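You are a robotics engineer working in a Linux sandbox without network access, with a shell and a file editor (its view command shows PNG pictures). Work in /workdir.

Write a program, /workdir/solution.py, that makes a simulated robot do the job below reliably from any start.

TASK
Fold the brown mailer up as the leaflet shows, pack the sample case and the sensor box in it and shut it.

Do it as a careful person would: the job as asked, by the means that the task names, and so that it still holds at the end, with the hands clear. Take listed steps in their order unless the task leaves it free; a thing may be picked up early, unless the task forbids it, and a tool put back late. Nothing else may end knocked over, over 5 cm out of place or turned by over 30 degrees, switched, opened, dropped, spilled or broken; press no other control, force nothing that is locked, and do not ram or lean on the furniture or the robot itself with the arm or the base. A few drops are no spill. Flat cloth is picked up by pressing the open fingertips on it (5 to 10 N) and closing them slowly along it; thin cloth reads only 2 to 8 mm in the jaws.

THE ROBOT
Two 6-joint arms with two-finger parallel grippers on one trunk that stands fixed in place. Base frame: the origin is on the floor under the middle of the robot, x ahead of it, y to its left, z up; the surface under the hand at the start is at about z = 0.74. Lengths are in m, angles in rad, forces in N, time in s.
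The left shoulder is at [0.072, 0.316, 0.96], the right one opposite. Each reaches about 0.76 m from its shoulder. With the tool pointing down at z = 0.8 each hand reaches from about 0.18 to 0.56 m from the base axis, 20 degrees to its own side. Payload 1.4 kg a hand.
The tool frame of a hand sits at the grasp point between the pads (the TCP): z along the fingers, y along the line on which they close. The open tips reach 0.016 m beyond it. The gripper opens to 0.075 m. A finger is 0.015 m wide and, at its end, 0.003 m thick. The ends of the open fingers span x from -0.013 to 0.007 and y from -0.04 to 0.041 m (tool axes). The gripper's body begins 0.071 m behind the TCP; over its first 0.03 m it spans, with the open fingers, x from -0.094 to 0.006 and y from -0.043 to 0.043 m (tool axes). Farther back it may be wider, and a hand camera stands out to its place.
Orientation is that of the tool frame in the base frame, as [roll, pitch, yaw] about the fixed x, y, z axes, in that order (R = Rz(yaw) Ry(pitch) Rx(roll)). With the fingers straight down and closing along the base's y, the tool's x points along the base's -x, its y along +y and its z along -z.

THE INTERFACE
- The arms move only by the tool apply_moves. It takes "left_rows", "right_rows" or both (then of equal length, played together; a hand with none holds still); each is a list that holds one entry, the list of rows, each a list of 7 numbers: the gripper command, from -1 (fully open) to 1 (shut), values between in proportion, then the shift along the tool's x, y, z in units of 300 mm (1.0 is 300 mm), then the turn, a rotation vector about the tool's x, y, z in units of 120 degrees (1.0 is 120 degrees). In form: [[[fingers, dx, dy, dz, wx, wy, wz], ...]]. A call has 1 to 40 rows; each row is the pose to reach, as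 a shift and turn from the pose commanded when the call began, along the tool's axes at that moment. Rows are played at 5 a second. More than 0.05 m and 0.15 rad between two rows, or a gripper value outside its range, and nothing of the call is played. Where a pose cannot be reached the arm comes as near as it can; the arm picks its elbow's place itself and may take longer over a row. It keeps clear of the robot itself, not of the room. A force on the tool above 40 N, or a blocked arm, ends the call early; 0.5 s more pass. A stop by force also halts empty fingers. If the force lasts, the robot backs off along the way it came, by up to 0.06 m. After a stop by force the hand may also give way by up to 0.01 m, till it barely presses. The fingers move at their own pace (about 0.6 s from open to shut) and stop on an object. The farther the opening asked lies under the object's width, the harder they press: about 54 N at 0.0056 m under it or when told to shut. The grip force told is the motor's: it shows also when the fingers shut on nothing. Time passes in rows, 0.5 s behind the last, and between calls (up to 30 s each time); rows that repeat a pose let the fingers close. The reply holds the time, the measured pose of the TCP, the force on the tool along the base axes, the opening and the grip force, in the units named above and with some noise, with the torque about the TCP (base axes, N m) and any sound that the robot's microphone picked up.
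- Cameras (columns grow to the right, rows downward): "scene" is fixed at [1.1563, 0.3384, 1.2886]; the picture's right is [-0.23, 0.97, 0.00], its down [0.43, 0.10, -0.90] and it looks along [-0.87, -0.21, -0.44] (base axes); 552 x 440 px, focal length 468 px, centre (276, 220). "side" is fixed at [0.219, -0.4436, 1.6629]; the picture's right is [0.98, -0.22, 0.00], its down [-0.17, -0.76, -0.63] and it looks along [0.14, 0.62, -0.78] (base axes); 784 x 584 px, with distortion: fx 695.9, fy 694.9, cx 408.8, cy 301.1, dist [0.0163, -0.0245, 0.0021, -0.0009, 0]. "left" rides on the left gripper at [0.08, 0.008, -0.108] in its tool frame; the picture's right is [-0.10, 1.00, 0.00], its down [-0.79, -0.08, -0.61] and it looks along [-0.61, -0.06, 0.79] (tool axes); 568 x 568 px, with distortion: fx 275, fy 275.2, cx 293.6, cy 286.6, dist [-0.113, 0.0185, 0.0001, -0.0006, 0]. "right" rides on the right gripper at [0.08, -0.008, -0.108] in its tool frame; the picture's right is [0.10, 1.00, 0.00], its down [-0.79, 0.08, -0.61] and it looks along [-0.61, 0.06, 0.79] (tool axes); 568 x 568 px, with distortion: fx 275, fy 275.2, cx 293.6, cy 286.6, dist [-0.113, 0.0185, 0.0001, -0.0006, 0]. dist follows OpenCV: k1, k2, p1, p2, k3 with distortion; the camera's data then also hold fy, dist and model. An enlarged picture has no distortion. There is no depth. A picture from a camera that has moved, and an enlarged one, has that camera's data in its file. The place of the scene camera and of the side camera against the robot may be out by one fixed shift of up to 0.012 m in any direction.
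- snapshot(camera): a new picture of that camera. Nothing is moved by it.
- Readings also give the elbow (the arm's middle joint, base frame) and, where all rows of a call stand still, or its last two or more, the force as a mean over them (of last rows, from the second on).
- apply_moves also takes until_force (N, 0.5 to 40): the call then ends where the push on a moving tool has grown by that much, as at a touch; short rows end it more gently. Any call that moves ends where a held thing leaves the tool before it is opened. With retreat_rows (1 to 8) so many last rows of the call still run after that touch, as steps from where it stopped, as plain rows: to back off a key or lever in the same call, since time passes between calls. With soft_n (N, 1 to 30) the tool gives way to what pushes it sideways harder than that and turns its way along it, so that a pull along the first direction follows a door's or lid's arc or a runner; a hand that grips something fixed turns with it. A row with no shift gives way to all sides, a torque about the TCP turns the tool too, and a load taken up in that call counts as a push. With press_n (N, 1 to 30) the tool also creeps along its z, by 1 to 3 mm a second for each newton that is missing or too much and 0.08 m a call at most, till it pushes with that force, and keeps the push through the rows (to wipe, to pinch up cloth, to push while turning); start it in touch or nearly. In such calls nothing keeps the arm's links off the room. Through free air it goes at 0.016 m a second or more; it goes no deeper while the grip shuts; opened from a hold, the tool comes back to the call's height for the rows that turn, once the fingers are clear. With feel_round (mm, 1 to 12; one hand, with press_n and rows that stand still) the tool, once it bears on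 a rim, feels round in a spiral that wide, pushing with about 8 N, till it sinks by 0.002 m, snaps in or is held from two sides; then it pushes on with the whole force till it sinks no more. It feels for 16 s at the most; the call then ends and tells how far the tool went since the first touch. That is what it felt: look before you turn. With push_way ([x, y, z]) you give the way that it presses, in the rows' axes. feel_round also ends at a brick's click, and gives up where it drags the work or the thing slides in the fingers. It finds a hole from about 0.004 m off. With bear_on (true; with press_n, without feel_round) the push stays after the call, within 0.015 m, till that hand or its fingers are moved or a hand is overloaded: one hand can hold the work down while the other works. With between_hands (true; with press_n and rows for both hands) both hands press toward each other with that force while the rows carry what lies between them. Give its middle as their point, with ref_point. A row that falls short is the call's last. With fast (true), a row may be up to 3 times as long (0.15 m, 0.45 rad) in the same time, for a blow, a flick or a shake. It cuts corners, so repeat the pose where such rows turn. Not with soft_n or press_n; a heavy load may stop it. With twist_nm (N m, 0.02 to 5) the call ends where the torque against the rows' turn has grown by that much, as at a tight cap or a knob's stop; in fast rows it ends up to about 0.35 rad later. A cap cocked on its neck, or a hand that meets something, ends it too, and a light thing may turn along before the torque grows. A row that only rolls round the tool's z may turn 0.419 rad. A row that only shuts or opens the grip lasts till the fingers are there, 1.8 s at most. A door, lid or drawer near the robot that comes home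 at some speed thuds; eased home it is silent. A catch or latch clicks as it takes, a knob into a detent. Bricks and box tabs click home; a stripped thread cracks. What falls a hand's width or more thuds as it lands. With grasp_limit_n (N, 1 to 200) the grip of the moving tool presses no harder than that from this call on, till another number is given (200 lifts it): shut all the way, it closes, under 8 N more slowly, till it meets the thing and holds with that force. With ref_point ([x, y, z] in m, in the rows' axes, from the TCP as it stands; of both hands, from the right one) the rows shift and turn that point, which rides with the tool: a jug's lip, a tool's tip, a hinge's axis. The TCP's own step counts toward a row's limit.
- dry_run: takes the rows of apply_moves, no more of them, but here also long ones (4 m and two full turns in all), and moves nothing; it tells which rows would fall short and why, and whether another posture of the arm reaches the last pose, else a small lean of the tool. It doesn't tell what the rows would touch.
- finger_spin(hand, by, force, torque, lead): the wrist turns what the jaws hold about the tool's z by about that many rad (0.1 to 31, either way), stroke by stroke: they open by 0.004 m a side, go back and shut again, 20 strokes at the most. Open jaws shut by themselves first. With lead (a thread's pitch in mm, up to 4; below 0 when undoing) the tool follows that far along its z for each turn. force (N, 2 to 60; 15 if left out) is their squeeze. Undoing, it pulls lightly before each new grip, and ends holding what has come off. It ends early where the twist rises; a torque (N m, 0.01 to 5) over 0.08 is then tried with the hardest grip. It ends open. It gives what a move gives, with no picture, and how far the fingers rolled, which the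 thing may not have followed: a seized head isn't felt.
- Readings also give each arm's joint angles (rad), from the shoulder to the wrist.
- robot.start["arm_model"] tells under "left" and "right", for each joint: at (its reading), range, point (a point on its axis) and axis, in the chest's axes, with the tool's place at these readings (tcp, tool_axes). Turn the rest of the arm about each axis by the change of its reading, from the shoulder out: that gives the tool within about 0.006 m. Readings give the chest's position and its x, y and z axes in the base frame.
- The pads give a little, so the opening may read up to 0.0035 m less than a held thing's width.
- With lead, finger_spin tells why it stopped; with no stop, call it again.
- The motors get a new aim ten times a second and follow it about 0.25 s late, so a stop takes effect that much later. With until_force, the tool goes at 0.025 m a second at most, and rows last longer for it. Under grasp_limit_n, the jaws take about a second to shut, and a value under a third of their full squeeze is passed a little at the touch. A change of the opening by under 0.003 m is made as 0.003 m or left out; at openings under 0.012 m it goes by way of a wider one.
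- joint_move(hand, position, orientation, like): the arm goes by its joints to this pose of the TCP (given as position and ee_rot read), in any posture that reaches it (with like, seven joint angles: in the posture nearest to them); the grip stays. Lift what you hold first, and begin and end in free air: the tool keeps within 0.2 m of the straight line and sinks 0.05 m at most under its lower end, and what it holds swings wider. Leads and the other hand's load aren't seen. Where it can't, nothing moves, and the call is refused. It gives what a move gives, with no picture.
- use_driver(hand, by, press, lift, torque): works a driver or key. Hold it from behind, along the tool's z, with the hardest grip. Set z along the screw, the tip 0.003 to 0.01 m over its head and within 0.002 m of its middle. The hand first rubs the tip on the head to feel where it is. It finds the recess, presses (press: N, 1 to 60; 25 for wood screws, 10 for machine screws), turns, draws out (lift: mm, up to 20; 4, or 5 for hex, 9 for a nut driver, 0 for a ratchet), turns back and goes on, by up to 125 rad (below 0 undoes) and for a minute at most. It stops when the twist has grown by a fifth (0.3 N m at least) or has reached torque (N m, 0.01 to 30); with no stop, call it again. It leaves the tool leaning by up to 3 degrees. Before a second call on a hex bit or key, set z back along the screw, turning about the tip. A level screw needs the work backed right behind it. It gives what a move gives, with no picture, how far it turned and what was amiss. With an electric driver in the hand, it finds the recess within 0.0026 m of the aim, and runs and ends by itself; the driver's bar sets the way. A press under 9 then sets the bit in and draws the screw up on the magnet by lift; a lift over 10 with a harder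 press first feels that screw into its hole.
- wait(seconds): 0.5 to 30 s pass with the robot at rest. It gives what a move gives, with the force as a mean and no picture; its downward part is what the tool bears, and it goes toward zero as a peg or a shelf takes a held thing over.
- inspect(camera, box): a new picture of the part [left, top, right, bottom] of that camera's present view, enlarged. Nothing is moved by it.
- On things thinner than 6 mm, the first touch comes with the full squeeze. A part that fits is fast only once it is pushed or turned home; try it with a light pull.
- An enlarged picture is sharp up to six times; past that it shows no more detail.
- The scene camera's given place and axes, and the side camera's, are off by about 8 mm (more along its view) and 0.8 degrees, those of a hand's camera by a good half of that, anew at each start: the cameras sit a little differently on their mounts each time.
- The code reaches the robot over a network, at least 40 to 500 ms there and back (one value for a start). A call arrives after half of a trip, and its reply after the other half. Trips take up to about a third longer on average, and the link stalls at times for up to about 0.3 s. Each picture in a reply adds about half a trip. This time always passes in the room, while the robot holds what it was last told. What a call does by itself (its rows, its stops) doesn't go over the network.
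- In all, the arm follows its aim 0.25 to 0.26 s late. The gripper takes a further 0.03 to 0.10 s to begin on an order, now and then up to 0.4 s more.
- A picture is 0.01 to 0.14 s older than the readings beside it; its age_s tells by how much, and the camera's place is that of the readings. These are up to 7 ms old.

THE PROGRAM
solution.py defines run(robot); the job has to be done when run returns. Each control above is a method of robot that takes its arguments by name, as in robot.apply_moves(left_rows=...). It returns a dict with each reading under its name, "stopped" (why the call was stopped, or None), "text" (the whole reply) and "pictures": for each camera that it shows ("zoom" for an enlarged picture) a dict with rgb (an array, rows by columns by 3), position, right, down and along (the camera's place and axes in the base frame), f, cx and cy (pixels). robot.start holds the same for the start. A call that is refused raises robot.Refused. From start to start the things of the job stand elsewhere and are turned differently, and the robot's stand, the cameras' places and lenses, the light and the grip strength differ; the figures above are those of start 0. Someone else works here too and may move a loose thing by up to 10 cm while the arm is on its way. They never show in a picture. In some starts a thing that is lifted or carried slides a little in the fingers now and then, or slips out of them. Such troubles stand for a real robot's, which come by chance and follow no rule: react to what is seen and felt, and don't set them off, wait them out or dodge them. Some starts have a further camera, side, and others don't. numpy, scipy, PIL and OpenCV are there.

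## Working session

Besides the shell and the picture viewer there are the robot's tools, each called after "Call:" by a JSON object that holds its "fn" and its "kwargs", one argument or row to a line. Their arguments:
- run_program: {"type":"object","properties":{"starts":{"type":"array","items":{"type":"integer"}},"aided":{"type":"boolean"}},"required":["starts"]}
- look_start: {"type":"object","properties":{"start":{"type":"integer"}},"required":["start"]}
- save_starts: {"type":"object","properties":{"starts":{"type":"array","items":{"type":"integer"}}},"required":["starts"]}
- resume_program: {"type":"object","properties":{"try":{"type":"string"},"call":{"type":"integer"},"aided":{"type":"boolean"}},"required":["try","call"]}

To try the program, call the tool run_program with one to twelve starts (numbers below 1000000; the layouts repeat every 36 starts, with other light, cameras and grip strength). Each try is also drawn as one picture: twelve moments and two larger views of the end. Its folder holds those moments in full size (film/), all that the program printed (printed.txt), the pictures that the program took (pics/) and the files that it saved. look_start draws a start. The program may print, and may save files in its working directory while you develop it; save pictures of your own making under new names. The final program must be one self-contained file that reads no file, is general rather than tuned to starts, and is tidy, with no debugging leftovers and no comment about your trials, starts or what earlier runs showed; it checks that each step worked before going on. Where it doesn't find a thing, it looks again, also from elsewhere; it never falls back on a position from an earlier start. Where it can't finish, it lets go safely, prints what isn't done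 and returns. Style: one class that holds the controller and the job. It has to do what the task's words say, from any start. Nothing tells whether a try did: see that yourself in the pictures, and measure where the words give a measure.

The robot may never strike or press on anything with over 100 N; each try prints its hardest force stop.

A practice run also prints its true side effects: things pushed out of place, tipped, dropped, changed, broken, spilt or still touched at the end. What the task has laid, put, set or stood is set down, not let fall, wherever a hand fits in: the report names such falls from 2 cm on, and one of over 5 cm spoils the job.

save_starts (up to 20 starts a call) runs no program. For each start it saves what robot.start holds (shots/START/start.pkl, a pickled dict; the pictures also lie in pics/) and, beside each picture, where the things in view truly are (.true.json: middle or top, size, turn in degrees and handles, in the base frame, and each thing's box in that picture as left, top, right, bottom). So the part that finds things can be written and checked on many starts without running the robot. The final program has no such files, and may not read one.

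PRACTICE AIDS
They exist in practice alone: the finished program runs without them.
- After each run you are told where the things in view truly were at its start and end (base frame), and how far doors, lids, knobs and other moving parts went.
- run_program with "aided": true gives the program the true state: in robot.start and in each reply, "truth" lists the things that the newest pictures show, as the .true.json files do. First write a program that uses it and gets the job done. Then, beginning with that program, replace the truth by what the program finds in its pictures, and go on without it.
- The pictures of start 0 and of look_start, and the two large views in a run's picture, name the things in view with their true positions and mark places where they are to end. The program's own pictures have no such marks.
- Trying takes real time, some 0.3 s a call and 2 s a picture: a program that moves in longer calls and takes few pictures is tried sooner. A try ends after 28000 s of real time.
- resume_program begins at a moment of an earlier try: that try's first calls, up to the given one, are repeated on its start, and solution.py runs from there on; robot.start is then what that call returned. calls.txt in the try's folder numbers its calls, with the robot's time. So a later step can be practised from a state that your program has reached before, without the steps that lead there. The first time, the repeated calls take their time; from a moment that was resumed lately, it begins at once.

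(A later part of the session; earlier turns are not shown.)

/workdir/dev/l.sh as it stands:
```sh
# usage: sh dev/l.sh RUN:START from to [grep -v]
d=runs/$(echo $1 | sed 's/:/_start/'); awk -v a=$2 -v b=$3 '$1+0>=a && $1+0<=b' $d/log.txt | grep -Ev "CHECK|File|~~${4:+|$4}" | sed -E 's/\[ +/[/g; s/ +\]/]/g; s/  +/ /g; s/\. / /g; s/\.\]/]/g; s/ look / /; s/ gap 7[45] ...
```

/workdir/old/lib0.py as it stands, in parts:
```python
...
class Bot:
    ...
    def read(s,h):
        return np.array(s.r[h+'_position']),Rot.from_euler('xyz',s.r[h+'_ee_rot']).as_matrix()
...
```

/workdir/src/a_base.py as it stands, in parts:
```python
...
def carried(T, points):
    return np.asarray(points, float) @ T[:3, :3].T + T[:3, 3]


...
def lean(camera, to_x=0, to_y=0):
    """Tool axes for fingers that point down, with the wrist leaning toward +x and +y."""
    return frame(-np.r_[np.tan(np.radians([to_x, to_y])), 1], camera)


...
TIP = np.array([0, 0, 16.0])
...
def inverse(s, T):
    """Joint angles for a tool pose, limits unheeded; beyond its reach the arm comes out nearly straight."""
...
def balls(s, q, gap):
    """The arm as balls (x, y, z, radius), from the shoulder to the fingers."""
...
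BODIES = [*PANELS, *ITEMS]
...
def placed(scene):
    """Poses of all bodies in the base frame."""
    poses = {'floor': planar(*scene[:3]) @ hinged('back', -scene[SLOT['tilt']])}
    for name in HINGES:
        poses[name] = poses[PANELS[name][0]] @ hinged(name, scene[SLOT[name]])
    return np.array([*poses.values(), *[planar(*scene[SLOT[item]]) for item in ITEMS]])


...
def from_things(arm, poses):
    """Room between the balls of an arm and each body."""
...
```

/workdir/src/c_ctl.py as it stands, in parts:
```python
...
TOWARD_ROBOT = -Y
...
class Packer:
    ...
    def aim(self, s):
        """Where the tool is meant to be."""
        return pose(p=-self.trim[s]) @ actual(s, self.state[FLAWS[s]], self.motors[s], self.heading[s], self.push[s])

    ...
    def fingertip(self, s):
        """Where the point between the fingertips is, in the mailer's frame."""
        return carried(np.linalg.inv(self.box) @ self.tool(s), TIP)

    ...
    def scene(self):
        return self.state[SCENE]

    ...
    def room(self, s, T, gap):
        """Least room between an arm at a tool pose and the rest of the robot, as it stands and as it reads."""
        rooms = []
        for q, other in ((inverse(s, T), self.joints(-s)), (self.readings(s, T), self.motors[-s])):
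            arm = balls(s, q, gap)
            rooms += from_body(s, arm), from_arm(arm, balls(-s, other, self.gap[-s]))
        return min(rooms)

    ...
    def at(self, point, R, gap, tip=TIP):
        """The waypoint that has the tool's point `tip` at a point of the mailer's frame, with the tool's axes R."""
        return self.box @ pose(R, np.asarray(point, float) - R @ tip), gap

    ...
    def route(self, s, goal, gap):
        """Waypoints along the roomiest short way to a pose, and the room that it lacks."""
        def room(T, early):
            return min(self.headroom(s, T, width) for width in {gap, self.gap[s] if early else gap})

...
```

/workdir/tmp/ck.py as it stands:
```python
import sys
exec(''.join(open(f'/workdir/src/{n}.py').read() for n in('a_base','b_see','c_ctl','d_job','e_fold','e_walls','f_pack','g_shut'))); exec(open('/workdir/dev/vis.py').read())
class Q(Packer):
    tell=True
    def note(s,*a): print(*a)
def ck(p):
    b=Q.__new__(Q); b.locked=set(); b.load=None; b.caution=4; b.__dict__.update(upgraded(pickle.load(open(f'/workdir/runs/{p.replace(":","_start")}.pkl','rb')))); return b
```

```bash
cd /workdir && W=230 sh dev/l.sh 131:116 418 428; python3 - <<'E'
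exec(open('tmp/ck.py').read())
b=ck('131:116/mishap427')
print(b.reply['left_force'],b.fingertip(-1),b.fingertip(1),b.depth,b.scene[:3])
b=ck('131:116/'+glob.glob('runs/131_start116/lower_lid*')[0].split('/')[-1][:-4])
R=lean(TOWARD_ROBOT,-40); g=b.at((-140,105,60),R,0); g2=b.at((-48,92,15),R,0)
path,_=b.route(-1,*g); P=placed(b.scene)
def show(T,gap):
    arm=balls(-1,inverse(-1,T),gap); d=from_things(arm,P)
    print(carried(np.linalg.inv(b.box)@T,TIP).round(),BODIES[d.argmin()],round(d.min()),'table',round((arm[:,2]-arm[:,3]).min()),'robot',round(b.room(-1,T,gap)),np.degrees(inverse(-1,T)).round())
show(b.aim(-1),b.gap[-1])
for T,gap in path[::2]+[g,g2]: show(T,gap)
E
```

```text
418 on r err [1.6 -0.2 -0.8] gap 0.0 box[405 1 -90] back:91 flap:70 lw:94
423 down r err [2 0.2 3.2] gap 0.0 lid:59 flap:60 rw:88
425 r 0.72 d[-1 -3.3 0.3] box[406.9 2.8 -90.5] e[0.9 1.8 -0.5] lid=38(0.9) flap=56!48(0.4) rw=84!87(0.4)
425 == tuck
425 VIA left [38, 25, 41, 5, 0]
425 TIGHT ['left'] {'limit': -1}
427 > stopped in row 19 (left hand): the force on the tool passed its limit at 40 N (the readings are from after the stop); the commanded pose is now the measured one
427 STOP of 59 l last [15.4 73.6 50.4 51.1 51.9 19.6] read [12.8 69.4 52.3 53.8 49.7 16.4] off [0.9 5.9 35.6]
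427 STOPPED False False [1.4 -0.2 1] [-18.7 -2.7 15.7]
427 MISHAP a hand met something: stopped in row 19 (left hand): the force on the tool passed its limit at 40 N (the readings are from after the stop); the commanded pose is now the measured one ['shut', 'f', 'tuck', 'back_up', 'tr
[-5.1, 0.3, 0.2] [-66.63  89.48  30.58] [ 62.16 -64.78 187.35] 832.0 [406.92   2.79 -90.52]
VIA left [38, 25, 41, 5, 0]
[-165.  -49.  141.] flap 57 table 59 robot 33 [ 46.  14. 174. -87. 134.   9.]
[-158.  -42.  149.] flap 56 table 67 robot 40 [ 46.  10. 172. -81. 134.   9.]
[-152.  -36.  165.] flap 50 table 83 robot 45 [ 46.   3. 170. -71. 134.   9.]
[-149.  -33.  184.] lid 47 table 102 robot 49 [ 46.  -5. 167. -61. 134.   9.]
[-148.  -33.  205.] lid 47 table 123 robot 49 [ 46. -12. 165. -51. 134.   9.]
[-151.  -35.  227.] lid 59 table 145 robot 52 [ 46. -20. 162. -41. 134.   9.]
[-156.  -40.  249.] lid 82 table 167 robot 59 [ 46. -27. 160. -31. 134.   9.]
[-165.  -49.  271.] lid 105 table 180 robot 69 [ 46. -35. 158. -21. 134.   9.]
[-150.  -32.  275.] ('wing', -1) 96 table 180 robot 89 [ 43. -29. 150. -15. 129.   8.]
[-137.  -14.  275.] ('wing', -1) 78 table 180 robot 108 [ 41. -23. 142.  -8. 124.   8.]
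[-126.    2.  274.] ('wing', -1) 69 table 180 robot 108 [ 38. -18. 135.  -2. 119.   8.]
[-117.   18.  270.] ('wing', -1) 67 table 180 robot 101 [ 36. -12. 127.   4. 114.   8.]
[-110.   33.  265.] ('wing', -1) 70 table 180 robot 99 [ 33.  -6. 120.  11. 109.   8.]
[-105.   47.  258.] ('wing', -1) 71 table 180 robot 102 [ 31.  -0. 112.  17. 104.   7.]
[-102.   60.  250.] ('wing', -1) 75 table 180 robot 107 [ 28.   5. 104.  24.  99.   7.]
[-101.   70.  242.] ('wing', -1) 87 table 180 robot 115 [26. 11. 97. 30. 94.  7.]
[-102.   80.  234.] ('wing', -1) 99 table 180 robot 126 [23. 17. 89. 36. 88.  7.]
[-103.   87.  225.] ('wing', -1) 105 table 180 robot 139 [21. 23. 82. 43. 83.  7.]
[-107.   93.  217.] ('wing', -1) 102 table 180 robot 154 [18. 28. 74. 49. 78.  7.]
[-111.   98.  210.] ('wing', -1) 99 table 180 robot 169 [16. 34. 66. 56. 73.  6.]
[-116.  101.  204.] ('wing', -1) 100 table 180 robot 166 [13. 40. 59. 62. 68.  6.]
[-122.  103.  198.] lid 107 table 180 robot 156 [11. 46. 51. 68. 63.  6.]
[-129.  105.  194.] lid 108 table 180 robot 150 [ 8. 51. 44. 75. 58.  6.]
[-136.  105.  191.] lid 109 table 180 robot 145 [ 6. 57. 36. 81. 53.  6.]
[-140.  109.  172.] lid 102 table 169 robot 147 [ 5. 60. 36. 80. 50.  6.]
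[-139.  112.  134.] ('outer', -1) 73 table 132 robot 154 [ 5. 61. 43. 72. 50.  6.]
[-140.  111.   97.] ('outer', -1) 50 table 95 robot 163 [ 5. 61. 51. 64. 50.  6.]
[-140.  105.   60.] ('ridge', -1) 38 table 58 robot 175 [ 5. 62. 58. 57. 50.  6.]
[-140.  105.   60.] ('ridge', -1) 38 table 58 robot 175 [ 5. 62. 58. 57. 50.  6.]
[-48.  92.  15.] ('wing', -1) 7 table 13 robot 160 [15. 64. 64. 39. 52. 19.]
```

```bash
cd /workdir && wc -l src/*.py && cat dev/mk.sh dev/final.sh dev/sum.sh dev/l.sh
```

```text
   350 src/a_base.py
   266 src/b_see.py
   481 src/c_ctl.py
   317 src/d_job.py
   289 src/e_fold.py
   266 src/e_walls.py
   139 src/f_pack.py
   174 src/g_shut.py
     3 src/z_end.py
  2285 total
# usage: sh dev/mk.sh "run/checkpoint" "stage()" ...
F=$1; shift
(echo "import os; os.environ['OMP_NUM_THREADS']=os.environ['OPENBLAS_NUM_THREADS']='1'"; cat src/[a-y]_*.py src/z_end.py dev/harness.py dev/exp.py) > solution.py
python3 - "$F" "$@" >> solution.py <<'Q'
import sys; print('FROM=%r; STAGES=%r'%(sys.argv[1],sys.argv[2:]))
Q
python3 -m py_compile solution.py
[ -n "$F" ] && python3 -c "import pickle;print('resume at call',pickle.load(open('/workdir/runs/$F.pkl','rb'))['n'])"
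true
python3 - <<'Q'
import glob,re
parts=[''.join(l for l in open(f) if not re.match(r'\s*self\.(note|rep|peek|tell|mishap)\b',l)).strip('\n') for f in sorted(glob.glob('/workdir/src/[a-z]_*.py'))]
text=parts[0]
for p in parts[1:]: text+=('\n\n' if p.startswith(' ') else '\n\n\n')+p
open('/workdir/solution.py','w').write(text+'\n')
Q
python3 -m py_compile solution.py && wc -l solution.py
# usage: sh dev/sum.sh RUN  -> one-screen summary
for d in runs/$1_*; do echo "## ${d#*_start} $(grep CHECKPOINT $d/log.txt | tail -1 | cut -d' ' -f3-)"; grep -E "MISHAP|ROUTE|INJECTED|STOPPED|stopped|out of reach|Error|near |shove|^[0-9]+ depth${2:+|$2}" $d/log.txt | sed -E "s/\[ +/[/g; s/  +/ /g; s/'//g; s/\[(attempt, )?f, /[/" | cut -c1-${W:-140} | head -${H:-8}; done
# usage: sh dev/l.sh RUN:START from to [grep -v]
d=runs/$(echo $1 | sed 's/:/_start/'); awk -v a=$2 -v b=$3 '$1+0>=a && $1+0<=b' $d/log.txt | grep -Ev "CHECK|File|~~${4:+|$4}" | sed -E 's/\[ +/[/g; s/ +\]/]/g; s/  +/ /g; s/\. / /g; s/\.\]/]/g; s/ look / /; s/ gap 7[45][.0-9]*//' | cut -c1-${W:-125}
```

```bash
cd /workdir && cat src/c_ctl.py
```

```text
# ---------------------------------------------------------------- the robot at work

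FLAWS = {RIGHT: slice(0, 34), LEFT: slice(34, 68)}
SCENE = slice(68, 68 + SCENE_SIZE)
TOWARD_ROBOT = -Y
NO_PUSH = np.zeros(3)
MOST_TORQUE, MOST_GIVE = 11.0, 138.0
NUDGED, SHOVED = np.array([4, 4, 1.5]), np.array([20, 20, 5])


class Packer:
    """Drives the two arms, tracks the mailer through the hand cameras and does the job."""

    def __init__(self, robot):
        self.robot, self.reply = robot, robot.start
        self.state = np.r_[FLAW_MEAN, FLAW_MEAN, np.zeros(SCENE_SIZE)]
        self.cov = np.diag(np.r_[FLAW_SPREAD, FLAW_SPREAD, np.full(SCENE_SIZE, 0.01)] ** 2)
        self.sent = {s: self.read_pose(s) for s in SIDES}
        self.mount = {s: np.linalg.inv(self.sent[s]) @ mounted(self.reply['pictures'][NAME[s]]) for s in SIDES}
        self.motors = {s: self.read_joints(s) for s in SIDES}
        self.gap = {s: self.read_gap(s) for s in SIDES}
        self.heading = {s: np.zeros(6) for s in SIDES}
        self.push = {s: NO_PUSH for s in SIDES}
        self.trim = {s: np.zeros(3) for s in SIDES}
        self.adrift, self.locked, self.grey, self.heard, self.lid_down = set(), set(), {}, '', False
        self.load, self.caution = None, 4
        for item in ITEMS:
            self.forget(item)
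        for s in SIDES:
            # Whatever its flaws, an arm reads true to a few mm in the middle of its range.
            q = inverse(s, pose(lean(-X), (420, -275 * s, 150)))
            self.learn(s, lambda flaws: actual(s, flaws, q, np.zeros(6), NO_PUSH)[:3, 3], (419, -274 * s, 150), (2, 2, 1.5))

    # ------------------------------------------------------------ readings and what is believed

    def read_pose(self, s):
        roll, pitch, yaw = self.reply[NAME[s] + '_ee_rot']
        return pose(spin(yaw * Z) @ spin(pitch * Y) @ spin(roll * X),
                    1000 * np.array(self.reply[NAME[s] + '_position']) - TABLE * Z)

    def read_joints(self, s):
        return np.delete(self.reply[NAME[s] + '_joint angles'], 2)

    def read_gap(self, s):
        return np.clip(1000 * self.reply[NAME[s] + '_finger_gap'], 0, OPEN)

    def stance(self, s):
        """An arm's joint readings, the way that they last went, and the hand's push."""
        q = self.read_joints(s)
        return q, np.tanh((inverse(s, self.sent[s]) - q) / 0.004), self.push[s]

    def tool(self, s):
        """Where the tool is."""
        return actual(s, self.state[FLAWS[s]], *self.stance(s))

    def aim(self, s):
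        """Where the tool is meant to be."""
        return pose(p=-self.trim[s]) @ actual(s, self.state[FLAWS[s]], self.motors[s], self.heading[s], self.push[s])

    def joints(self, s):
        """The joint angles that the arm is truly meant to have."""
        return inverse(s, self.aim(s))

    def fingertip(self, s):
        """Where the point between the fingertips is, in the mailer's frame."""
        return carried(np.linalg.inv(self.box) @ self.tool(s), TIP)

    def lag(self, s):
        """How far the fingertips are from where they are meant to be, in the mailer's axes."""
        return self.fingertip(s) - carried(np.linalg.inv(self.box) @ self.aim(s), TIP)

    def camera(self, picture, flaws=None):
        """Where the camera was when it took a picture."""
        s = picture['hand']
        flaws = self.state[FLAWS[s]] if flaws is None else flaws
        return actual(s, flaws, *picture['stance']) @ stepped(self.mount[s], flaws[28:])

    @property
    def scene(self):
        return self.state[SCENE]

    @property
    def box(self):
        return planar(*self.scene[:3])

    def value(self, name):
        return self.scene[SLOT[name]].copy()

    def believe(self, name, value, spread):
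        """Start afresh on a hinge angle or a thing's place."""
        index = np.atleast_1d(np.arange(len(self.state))[SCENE][SLOT[name]])
        self.cov[index] = self.cov[:, index] = 0
        self.state[index], self.cov[index, index] = value, np.square(spread)

    def doubt(self, name, spread):
        index = np.arange(len(self.state))[SCENE][SLOT[name]]
        self.cov[index, index] += np.square(spread)

    def expect(self, angles, spread=7):
        for name, angle in angles.items():
            self.believe(name, angle, spread)

    def forget(self, item):
        self.believe(item, (-2000, 0, 0, -2000), 0.01)

    # ------------------------------------------------------------ moving

    def readings(self, s, T, heading=np.zeros(6), push=NO_PUSH):
        """The joint readings at which the tool truly has pose T."""
        asked = T
        for _ in range(2):
            q = inverse(s, asked)
            asked = forward(s, q)[0] @ np.linalg.inv(actual(s, self.state[FLAWS[s]], q, heading, push)) @ T
        return inverse(s, asked)

    def bearable(self, s, T, push):
        """As much of a push as the motors may give at a tool pose, and the pose that they must aim at for it."""
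        q = inverse(s, T)
        _, points, axes = forward(s, q)
        torque = torques(points, axes, T[:3, 3], push)
        give = np.linalg.norm(np.cross(axes, T[:3, 3] - points).T @ (torque / STIFFNESS))
        share = 1 / max(1, abs(torque).max() / MOST_TORQUE, give / MOST_GIVE)
        return share * push, forward(s, q + share * torque / STIFFNESS)[0]

    def spare(self, ways):
        """Least room that the hands have at their waypoints: to the joints' limits, the robot and each other.

        It is reckoned both for the arms as they truly stand and as the robot, which guards itself, reads them.
        """
        least = np.inf
        for posture, caution in ((inverse, 0), (self.readings, self.caution)):
            arms = {s: [] for s in SIDES}
            for s, way in ways.items():
                for T, gap in way:
                    q = posture(s, T)
                    arms[s].append(balls(s, q, gap))
                    least = min(least, 300 * leeway(q), from_body(s, arms[s][-1]) - caution)
                    if least < 0:
                        return least
            least = min([least, *itertools.starmap(from_arm, itertools.product(*arms.values()))])
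        return least

    def room(self, s, T, gap):
        """Least room between an arm at a tool pose and the rest of the robot, as it stands and as it reads."""
        rooms = []
        for q, other in ((inverse(s, T), self.joints(-s)), (self.readings(s, T), self.motors[-s])):
            arm = balls(s, q, gap)
            rooms += from_body(s, arm), from_arm(arm, balls(-s, other, self.gap[-s]))
        return min(rooms)

    def reachable(self, s, T, gap, slack=12):
        return self.spare({s: [(T, gap)]}) > slack and self.room(s, T, gap) > 14

    def choose(self, variants, ways, enough=24):
        """The first variant whose waypoints have room enough, else the roomiest, else None."""
        best, most = None, 6
        for variant in variants:
            spare = self.spare(ways(variant))
            if spare > most:
                best, most = variant, spare
            if most > enough:
                break
        self.note('choose',most) if most<15 and best is not None and self.tell else 0
        return best

    def clearance(self, s, way, panels):
        """Least room between an arm at some waypoints and some panels."""
        poses, index = placed(self.scene), [BODIES.index(name) for name in panels]
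        return min(from_things(balls(s, inverse(s, T), gap), poses)[index].min() for T, gap in way)

    def headroom(self, s, T, gap):
        """Least room between an arm at a tool pose and anything known."""
        arm = balls(s, inverse(s, T), gap)
        return min(self.room(s, T, gap), (arm[:, 2] - arm[:, 3]).min(), from_things(arm, placed(self.scene)).min())

    def move(self, ways, push=None, step=20, turn=5, hold=1, late=False, again=True, **options):
        """Lead the hands through their waypoints (tool pose, gap), `step` mm and `turn` degrees a row at most.

        The joints are soft, so each row is sent ahead of its pose by the joints' friction and by
        what makes the hand push with the force (N, in the mailer's axes) given for it. The push builds
        up at once, or else late on the way. A stop makes both hands go slack; if it came when they were
        there already, and not from a knock, they push again, more gently.
        """
        count, here = max(map(len, ways.values())), {s: self.aim(s) for s in ways}
        paths = {s: [] for s in ways}
        for k in range(count):
            goals = {s: way[min(k, len(way) - 1)] for s, way in ways.items()}
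            legs = {s: between(here[s], goals[s][0]) for s in ways}
            n = int(max(max(np.linalg.norm(d[:3]) / step, np.degrees(np.linalg.norm(d[3:])) / turn)
                        for d in legs.values())) + 1
            for s, (T, gap) in goals.items():
                paths[s] += [(stepped(here[s], legs[s] * j / n), gap) for j in range(1, n + 1)]
                here[s] = T
        rows = {s: [] for s in ways}
        for s, path in paths.items():
            before = self.push[s]
            after = self.box[:3, :3] @ push[s] if push and push.get(s) is not None else before
            after, _ = self.bearable(s, path[-1][0], after)
            for k, (T, gap) in enumerate(path + path[-1:] * hold):
                share = ((k + 1) / len(path)) ** 3 if late else (k + 1) / min(3, len(path) + hold)
                self.push[s] = before + (after - before) * min(1, share)
                T = forward(s, limited(inverse(s, pose(p=self.trim[s]) @ T)))[0]
                q = limited(self.readings(s, T, self.heading[s], self.push[s]))
                self.heading[s] = np.clip(self.heading[s] + (q - self.motors[s]) / 0.004, -1, 1)
                self.motors[s] = q
                nominal, points, axes = forward(s, q)
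                q = q + self.heading[s] * FRICTION + torques(points, axes, nominal[:3, 3], self.push[s]) / STIFFNESS
                rows[s].append((forward(s, limited(q, 0.008))[0], gap))
        try:
            self.play(rows, options)
        except RuntimeError as mishap:
            ends = {s: ways.get(s, [self.by(s)])[-1:] for s in SIDES}
            gentler = {s: 0.85 * self.push[s] @ self.box[:3, :3] for s in SIDES}
            harmless = 'blocked' in str(mishap) or any(np.linalg.norm(self.push[s]) > 20 for s in ways)
            there = all(np.linalg.norm(self.lag(s)) < 18 for s in SIDES) and not self.adrift
            self.note('STOPPED',harmless,there,*[self.lag(s) for s in SIDES])
            self.motors, self.push = {s: self.read_joints(s) for s in SIDES}, dict.fromkeys(SIDES, NO_PUSH)
            if not (again and harmless and there):
                raise
            self.move(ends, gentler, hold=4, again=False)

    def slack(self, s):
        """Whether a hand that was sent far beyond what it presses on has stopped pressing."""
        return (np.linalg.norm(self.push[s]) > 17 and np.linalg.norm(self.reply[NAME[s] + '_force']) < 10
                and np.linalg.norm(between(self.sent[s], self.read_pose(s))[:3]) > 60)

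    def play(self, rows, options):
        """Send poses as rows, split as the robot asks.

        A call ends where the fingers come off something, which makes both hands go slack; they then go on.
        """
        rows = {s: list(way) for s, way in rows.items()}
        while rows[min(rows)]:
            here, batch, done = dict(self.sent), {s: [] for s in rows}, []
            for k in range(len(rows[min(rows)])):
                legs = {s: between(here[s], way[k][0]) for s, way in rows.items()}
                n = int(max(max(np.linalg.norm(d[:3]) / 48, np.linalg.norm(d[3:]) / 0.145) for d in legs.values())) + 1
                if len(done) + n > 40:
                    break
                done += [k] * (n - 1) + [k + 1]
                for s, way in rows.items():
                    for j in range(1, n + 1):
                        d = between(self.sent[s], stepped(here[s], legs[s] * j / n))
                        batch[s].append(np.r_[1 - 2 * way[k][1] / OPEN, d[:3] / 300, d[3:] / np.radians(120)].tolist())
                    here[s] = way[k][0]
            self.reply = self.robot.apply_moves(**{NAME[s] + '_rows': [batch[s]] for s in rows}, **options)
            text, stopped = self.reply['text'], self.reply['stopped']
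            self.heard += ''.join(re.findall('heard:.*', text))
            self.caution = min(self.caution + 4 * ('would meet the robot' in text), 16)
            row = re.search(r'stopped in row (\d+)', text)
            played = max(1, done[min(int(row[1]), len(done)) - 1]) if stopped and row else done[-1]
            for s, way in rows.items():
                self.sent[s], self.gap[s] = here[s], way[played - 1][1]
                del way[:min(played, len(way) - 1) if stopped else played]
                if f'{NAME[s]} hand out of reach' in text:
                    self.adrift.add(s)
            options = {}
            if not stopped and any(map(self.slack, SIDES)):
                stopped, self.adrift = 'it gave way', set(SIDES)
            if stopped:
                wanted, self.sent = self.sent, {s: self.read_pose(s) for s in SIDES}
                if 'left the tool' not in text:
                    raise RuntimeError('a hand met something: ' + str(stopped))
                rows = {s: rows.get(s) or [(wanted[s], self.gap[s])] * len(rows[-s]) for s in SIDES}

    def go(self, s, *way, push=None, **options):
        self.move({s: way}, {s: push}, **options)

    def at(self, point, R, gap, tip=TIP):
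        """The waypoint that has the tool's point `tip` at a point of the mailer's frame, with the tool's axes R."""
        return self.box @ pose(R, np.asarray(point, float) - R @ tip), gap

    def pinching(self, panel, angles, point, way, camera, gap=0, back=0):
        """The waypoint with the fingertips either side of a point of a panel, the fingers along `way` in its plane."""
        T = folded(panel, angles)
        R = T[:3, :3] @ frame((*way, 0), (*camera, 0))
        return self.at(carried(T, (*point, CARD / 2)) - back * R[:, 2], R, gap)

    def shifted(self, waypoint, shift, back=0):
        """A waypoint shifted in the mailer's axes, and drawn back along the fingers."""
        return pose(p=self.box[:3, :3] @ shift) @ waypoint[0] @ pose(p=-back * Z), waypoint[1]

    def by(self, s, shift=(0, 0, 0), gap=None, back=0):
        return self.shifted((self.aim(s), self.gap[s] if gap is None else gap), shift, back)

    def settle(self, s, axes=(1, 1, 1), most=8):
        """Make up for what friction has left of the way to the present waypoint."""
        for _ in range(3):
            lag, waypoint = self.lag(s) * axes, self.by(s)
            if np.linalg.norm(lag) > 1.3:
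                self.trim[s] = np.clip(self.trim[s] - self.box[:3, :3] @ lag, -most, most)
                self.go(s, waypoint, hold=2)

    def press(self, s, push, hold=3):
        self.go(s, self.by(s), push=push, hold=hold)

    def grip(self, s, gap, hold=3, push=None, **options):
        self.go(s, self.by(s, gap=gap), push=push, hold=hold, **options)

    def route(self, s, goal, gap):
        """Waypoints along the roomiest short way to a pose, and the room that it lacks."""
        def room(T, early):
            return min(self.headroom(s, T, width) for width in {gap, self.gap[s] if early else gap})

        def lack(T, early):
            return min(18, *[least + np.linalg.norm(T[:3, 3] - p) / 6 for p, least in ends]) - room(T, early)

        def raised(T, height):
            T = pose(p=height * Z) @ T
            return T if leeway(limited(inverse(s, T))) > 0 else rest

        start, rest, tried = self.aim(s), self.rest(s)[0], []
        ends = [(T[:3, 3], room(T, T is start) - 2) for T in (start, goal)]
        for vias in ([], [raised(start, 50)], [raised(goal, 50)], [raised(start, 60), raised(goal, 60)],
                     [raised(start, 130), raised(goal, 130)], [rest], [raised(start, 70), rest, raised(goal, 70)]):
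            stops = [limited(inverse(s, T), 0.03) for T in (start, *vias, goal)]
            path = [(forward(s, q)[0], gap) for a, b in zip(stops[:-1], stops[1:])
                    for q in np.linspace(a, b, int(abs((b - a) * [15, 15, 15, 11, 11, 9]).max()) + 2)[1:]]
            tried.append((path, max(0, *[lack(T, k < 4) for k, (T, _) in enumerate(path)])))
            if not tried[-1][1]:
                break
        self.note('VIA',NAME[s],[round(t[1]) for t in tried]) if len(tried)>4 else 0
        return min(tried, key=lambda entry: entry[1])

    def travel(self, s, waypoint, *then, step=45, **options):
        """Go through free air to a waypoint, and straight on through any further ones."""
        self.trim[s] = np.zeros(3)
        self.go(s, *self.route(s, *waypoint)[0][:-1], waypoint, *then, push=NO_PUSH, step=step, turn=8, **options)
        if s in self.adrift or np.linalg.norm(self.lag(s)) > 18:
            self.aim_anew(s)

    def aim_anew(self, s):
        """After a pose that it could not reach, tell the robot outright where the hand belongs."""
        R, p = self.sent[s][:3, :3], self.sent[s][:3, 3]
        angles = np.arctan2(R[2, 1], R[2, 2]), -np.arcsin(R[2, 0]), np.arctan2(R[1, 0], R[0, 0])
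        try:
            self.reply = self.robot.joint_move(hand=NAME[s], position=((p + TABLE * Z) / 1000).tolist(),
                                               orientation=list(map(float, angles)))
            self.adrift.discard(s)
        except self.robot.Refused:
            self.sent[s] = self.read_pose(s)

    def approach(self, goals):
        """Take both hands through free air to their waypoints, one after the other."""
        def room(s):
            return self.room(s, *goals[s])

        first = max(SIDES, key=room)
        if room(first) < 20:
            self.retire(-first)
        for s in (first, -first):
            self.travel(s, goals[s])

    def viewpoint(self, s, eye, target, roll=0, gap=OPEN):
        """The waypoint at which the hand's camera is at `eye` and has `target` in the free part of its picture."""
        sight = np.subtract(target, eye)
        R = frame(sight, about(Z, roll) @ ((SHOULDER[s] - eye) * [1, 1, 0])) @ about(Y, 12)
        return pose(R, eye - R @ self.mount[s][:3, 3]), gap

    def rest(self, s, gap=OPEN):
        return self.viewpoint(s, np.array([290, -330 * s, 330]), (390, -190 * s, 0), gap=gap)

    def retire(self, s):
        self.travel(s, self.rest(s, self.gap[s]))

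    # ------------------------------------------------------------ looking

    def shoot(self, s):
        """A picture from a hand's camera, with the arms masked out."""
        picture = dict(self.robot.snapshot(camera=NAME[s])['pictures'][NAME[s]], hand=s, stance=self.stance(s))
        if s not in self.grey:
            light = picture['rgb'][::3, ::3].reshape(-1, 3) + 40.0
            self.grey[s] = np.median(np.log(light[:, :2] / light[:, 1:]), 0).astype('f4')
        arms = [balls(t, inverse(t, self.tool(t)), self.read_gap(t)) for t in SIDES]
        develop(picture, self.camera(picture), np.vstack([*arms, BEAM_BALLS]), self.grey[s])
        colours(picture, self.camera(picture))
        return picture

    def views(self, pictures):
        return [(picture, self.camera(picture)) for picture in pictures]

    def sensitivity(self, s, measure):
        """How a measure, given as a function of one arm's flaws, changes with the whole state."""
        flaws, slope = self.state[FLAWS[s]], np.zeros((len(measure(self.state[FLAWS[s]])), len(self.state)))
        slope[:, FLAWS[s]] = np.transpose([(measure(flaws + d) - measure(flaws - d)) / (2 * d.sum())
                                           for d in np.diag(FLAW_SPREAD / 10)])
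        return slope

    def learn(self, s, measure, seen, noise):
        """Take up a measure of one arm's flaws, unless it is too far from what was expected."""
        slope, surprise = self.sensitivity(s, measure), seen - measure(self.state[FLAWS[s]])
        spread = slope @ self.cov @ slope.T + np.diag(np.square(noise))
        if surprise @ np.linalg.solve(spread, surprise) > 25:
            return False
        gain = self.cov @ np.linalg.solve(spread, slope).T
        self.state += gain @ surprise
        self.cov -= gain @ spread @ gain.T
        return True

    def uncertainty(self, picture):
        """How a picture's camera and the scene depend on the state, and their covariance."""
        camera = self.camera(picture)
        slope = np.vstack([self.sensitivity(picture['hand'], lambda flaws: between(camera, self.camera(picture, flaws))),
                           np.eye(len(self.state))[SCENE]])
        wobble = np.r_[[0.8] * 3, [0.004] * 3, np.zeros(SCENE_SIZE)] * (1 + np.linalg.norm(picture['stance'][2]) / 8)
        return slope, slope @ self.cov @ slope.T + np.diag(wobble ** 2)

    def guessed(self, angles):
        scene = self.scene.copy()
        scene[[SLOT[name] for name in angles]] = list(angles.values())
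        return scene

    def refold(self, pictures, places):
        """Try the mailer at some places, then each loose fold at all its angles, and keep what fits the pictures best."""
        def fitted(guess, place=None):
            scene = self.guessed(guess)
            scene[:3] = scene[:3] if place is None else place
            scores, changes, *_ = zip(*[fit(picture, camera, scene, doubt) for picture, camera, doubt in views])
            index = [0, 1, 2, *[SLOT[name] for name in guess]]
            scene[index] += np.mean(changes, 0)[6:][index]
            return sum(scores), scene

        tilts = [{'tilt': angle, 'back': angle} for angle in (15, 25, 35) if 10 < self.value('back') < 55]
        self.expect({name: self.value(name) for name in HINGES if name not in self.locked}, 6)
        self.believe('mailer', self.value('mailer'), SHOVED / 2)
        self.believe('tilt', 0, 2 if tilts else 0.01)
        views = [(picture, self.camera(picture), self.uncertainty(picture)[1]) for picture in pictures]
        self.state[SCENE] = max(itertools.starmap(fitted, itertools.product([{}, *tilts], places)), key=by_score)[1]
        for guesses in 2 * [guesses for guesses in FOLDS if not self.locked & set(guesses[0])]:
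            kept, scene = fitted({name: self.value(name) for name in guesses[0]})
            self.state[SCENE] = max((kept + 3, scene), *map(fitted, guesses), key=by_score)[1]
        if self.value('tilt') < 8:
            self.believe('tilt', 0, 0.01)

    def look(self, s, *guesses, picture=None):
        """Fit the scene to a new picture, starting from each guess at some angles, and take up what it tells.

        Gives for each body the share of its edges found, or None where too little of it was in view.
        """
        def fitted(guess, moved):
            scene, wider = self.guessed(guess), doubt.copy()
            wider[6:9, 6:9] += moved * np.diag(np.square(SHOVED))
            score, *result = fit(picture, camera, scene, wider)
            return score - moved * (4 + 0.1 * abs(score)), guess, moved, scene, wider, *result

        picture = picture or self.shoot(s)
        loose = [name for name in HINGES if (25 if name[0] in ('ridge', 'inner') else 10) < self.value(name) < 82]
        for name in loose:
            self.doubt(name, 4)
        camera, (slope, doubt) = self.camera(picture), self.uncertainty(picture)
        best = max(itertools.starmap(fitted, itertools.product(guesses or [{}], (False, True))), key=by_score)
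        for name in loose:
            part = np.array([name in lineage(body) for body in BODIES])
            if best[-2][part].sum() > 8 and best[-2][part] @ best[-1][part] < 0.45 * best[-2][part].sum():
                score, guess, moved, scene, *_ = best
                others = [fitted({**guess, name: scene[SLOT[name]] + turn}, moved) for turn in (-28, -14, 14, 28)]
                best = max([best, *[other for other in others if other[0] > score + 4
                                    and other[-2][part] @ other[-1][part] > 0.6 * max(other[-2][part].sum(), 8)]], key=by_score)
        _, _, moved, scene, doubt, change, left, shown, quality = best
        found = shown @ quality / max(shown.sum(), 1)
        if found > 0.44:
            self.doubt('mailer', moved * SHOVED)
            gain = self.cov @ np.linalg.solve(doubt, slope).T
            self.state[SCENE] = scene
            self.state += gain @ change
            self.cov -= gain @ (doubt - left) @ gain.T
            self.cov = (self.cov + self.cov.T) / 2
        seen = {name: share if amount > 6 and found > 0.44 else None for name, amount, share in zip(BODIES, shown, quality)}
        seen['mailer'] = shown[:len(PANELS)] @ quality[:len(PANELS)] / max(shown[:len(PANELS)].sum(), 25)
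        return seen

    def find_fingertips(self, s, pictures):
        """Learn how the camera sits on the hand, if each open fingertip shows at the same spot in two pictures."""
        def expected(flaws):
            return pixels(pictures[0], stepped(self.mount[s], flaws[28:]), tips).ravel()

        tips, found = np.array([[6, finger * (self.read_gap(s) / 2 + 1.2), 15.7] for finger in SIDES]), []
        for uv in expected(self.state[FLAWS[s]]).reshape(2, 2):
            sights = [seen for picture in pictures if (seen := apex(picture, uv)) is not None]
            found += [(a + b) / 2 for a, b in itertools.combinations(sights, 2) if np.linalg.norm(a - b) < 1.2][:1]
        return len(found) == 2 and self.learn(s, expected, np.ravel(found), [0.5] * 4)
```

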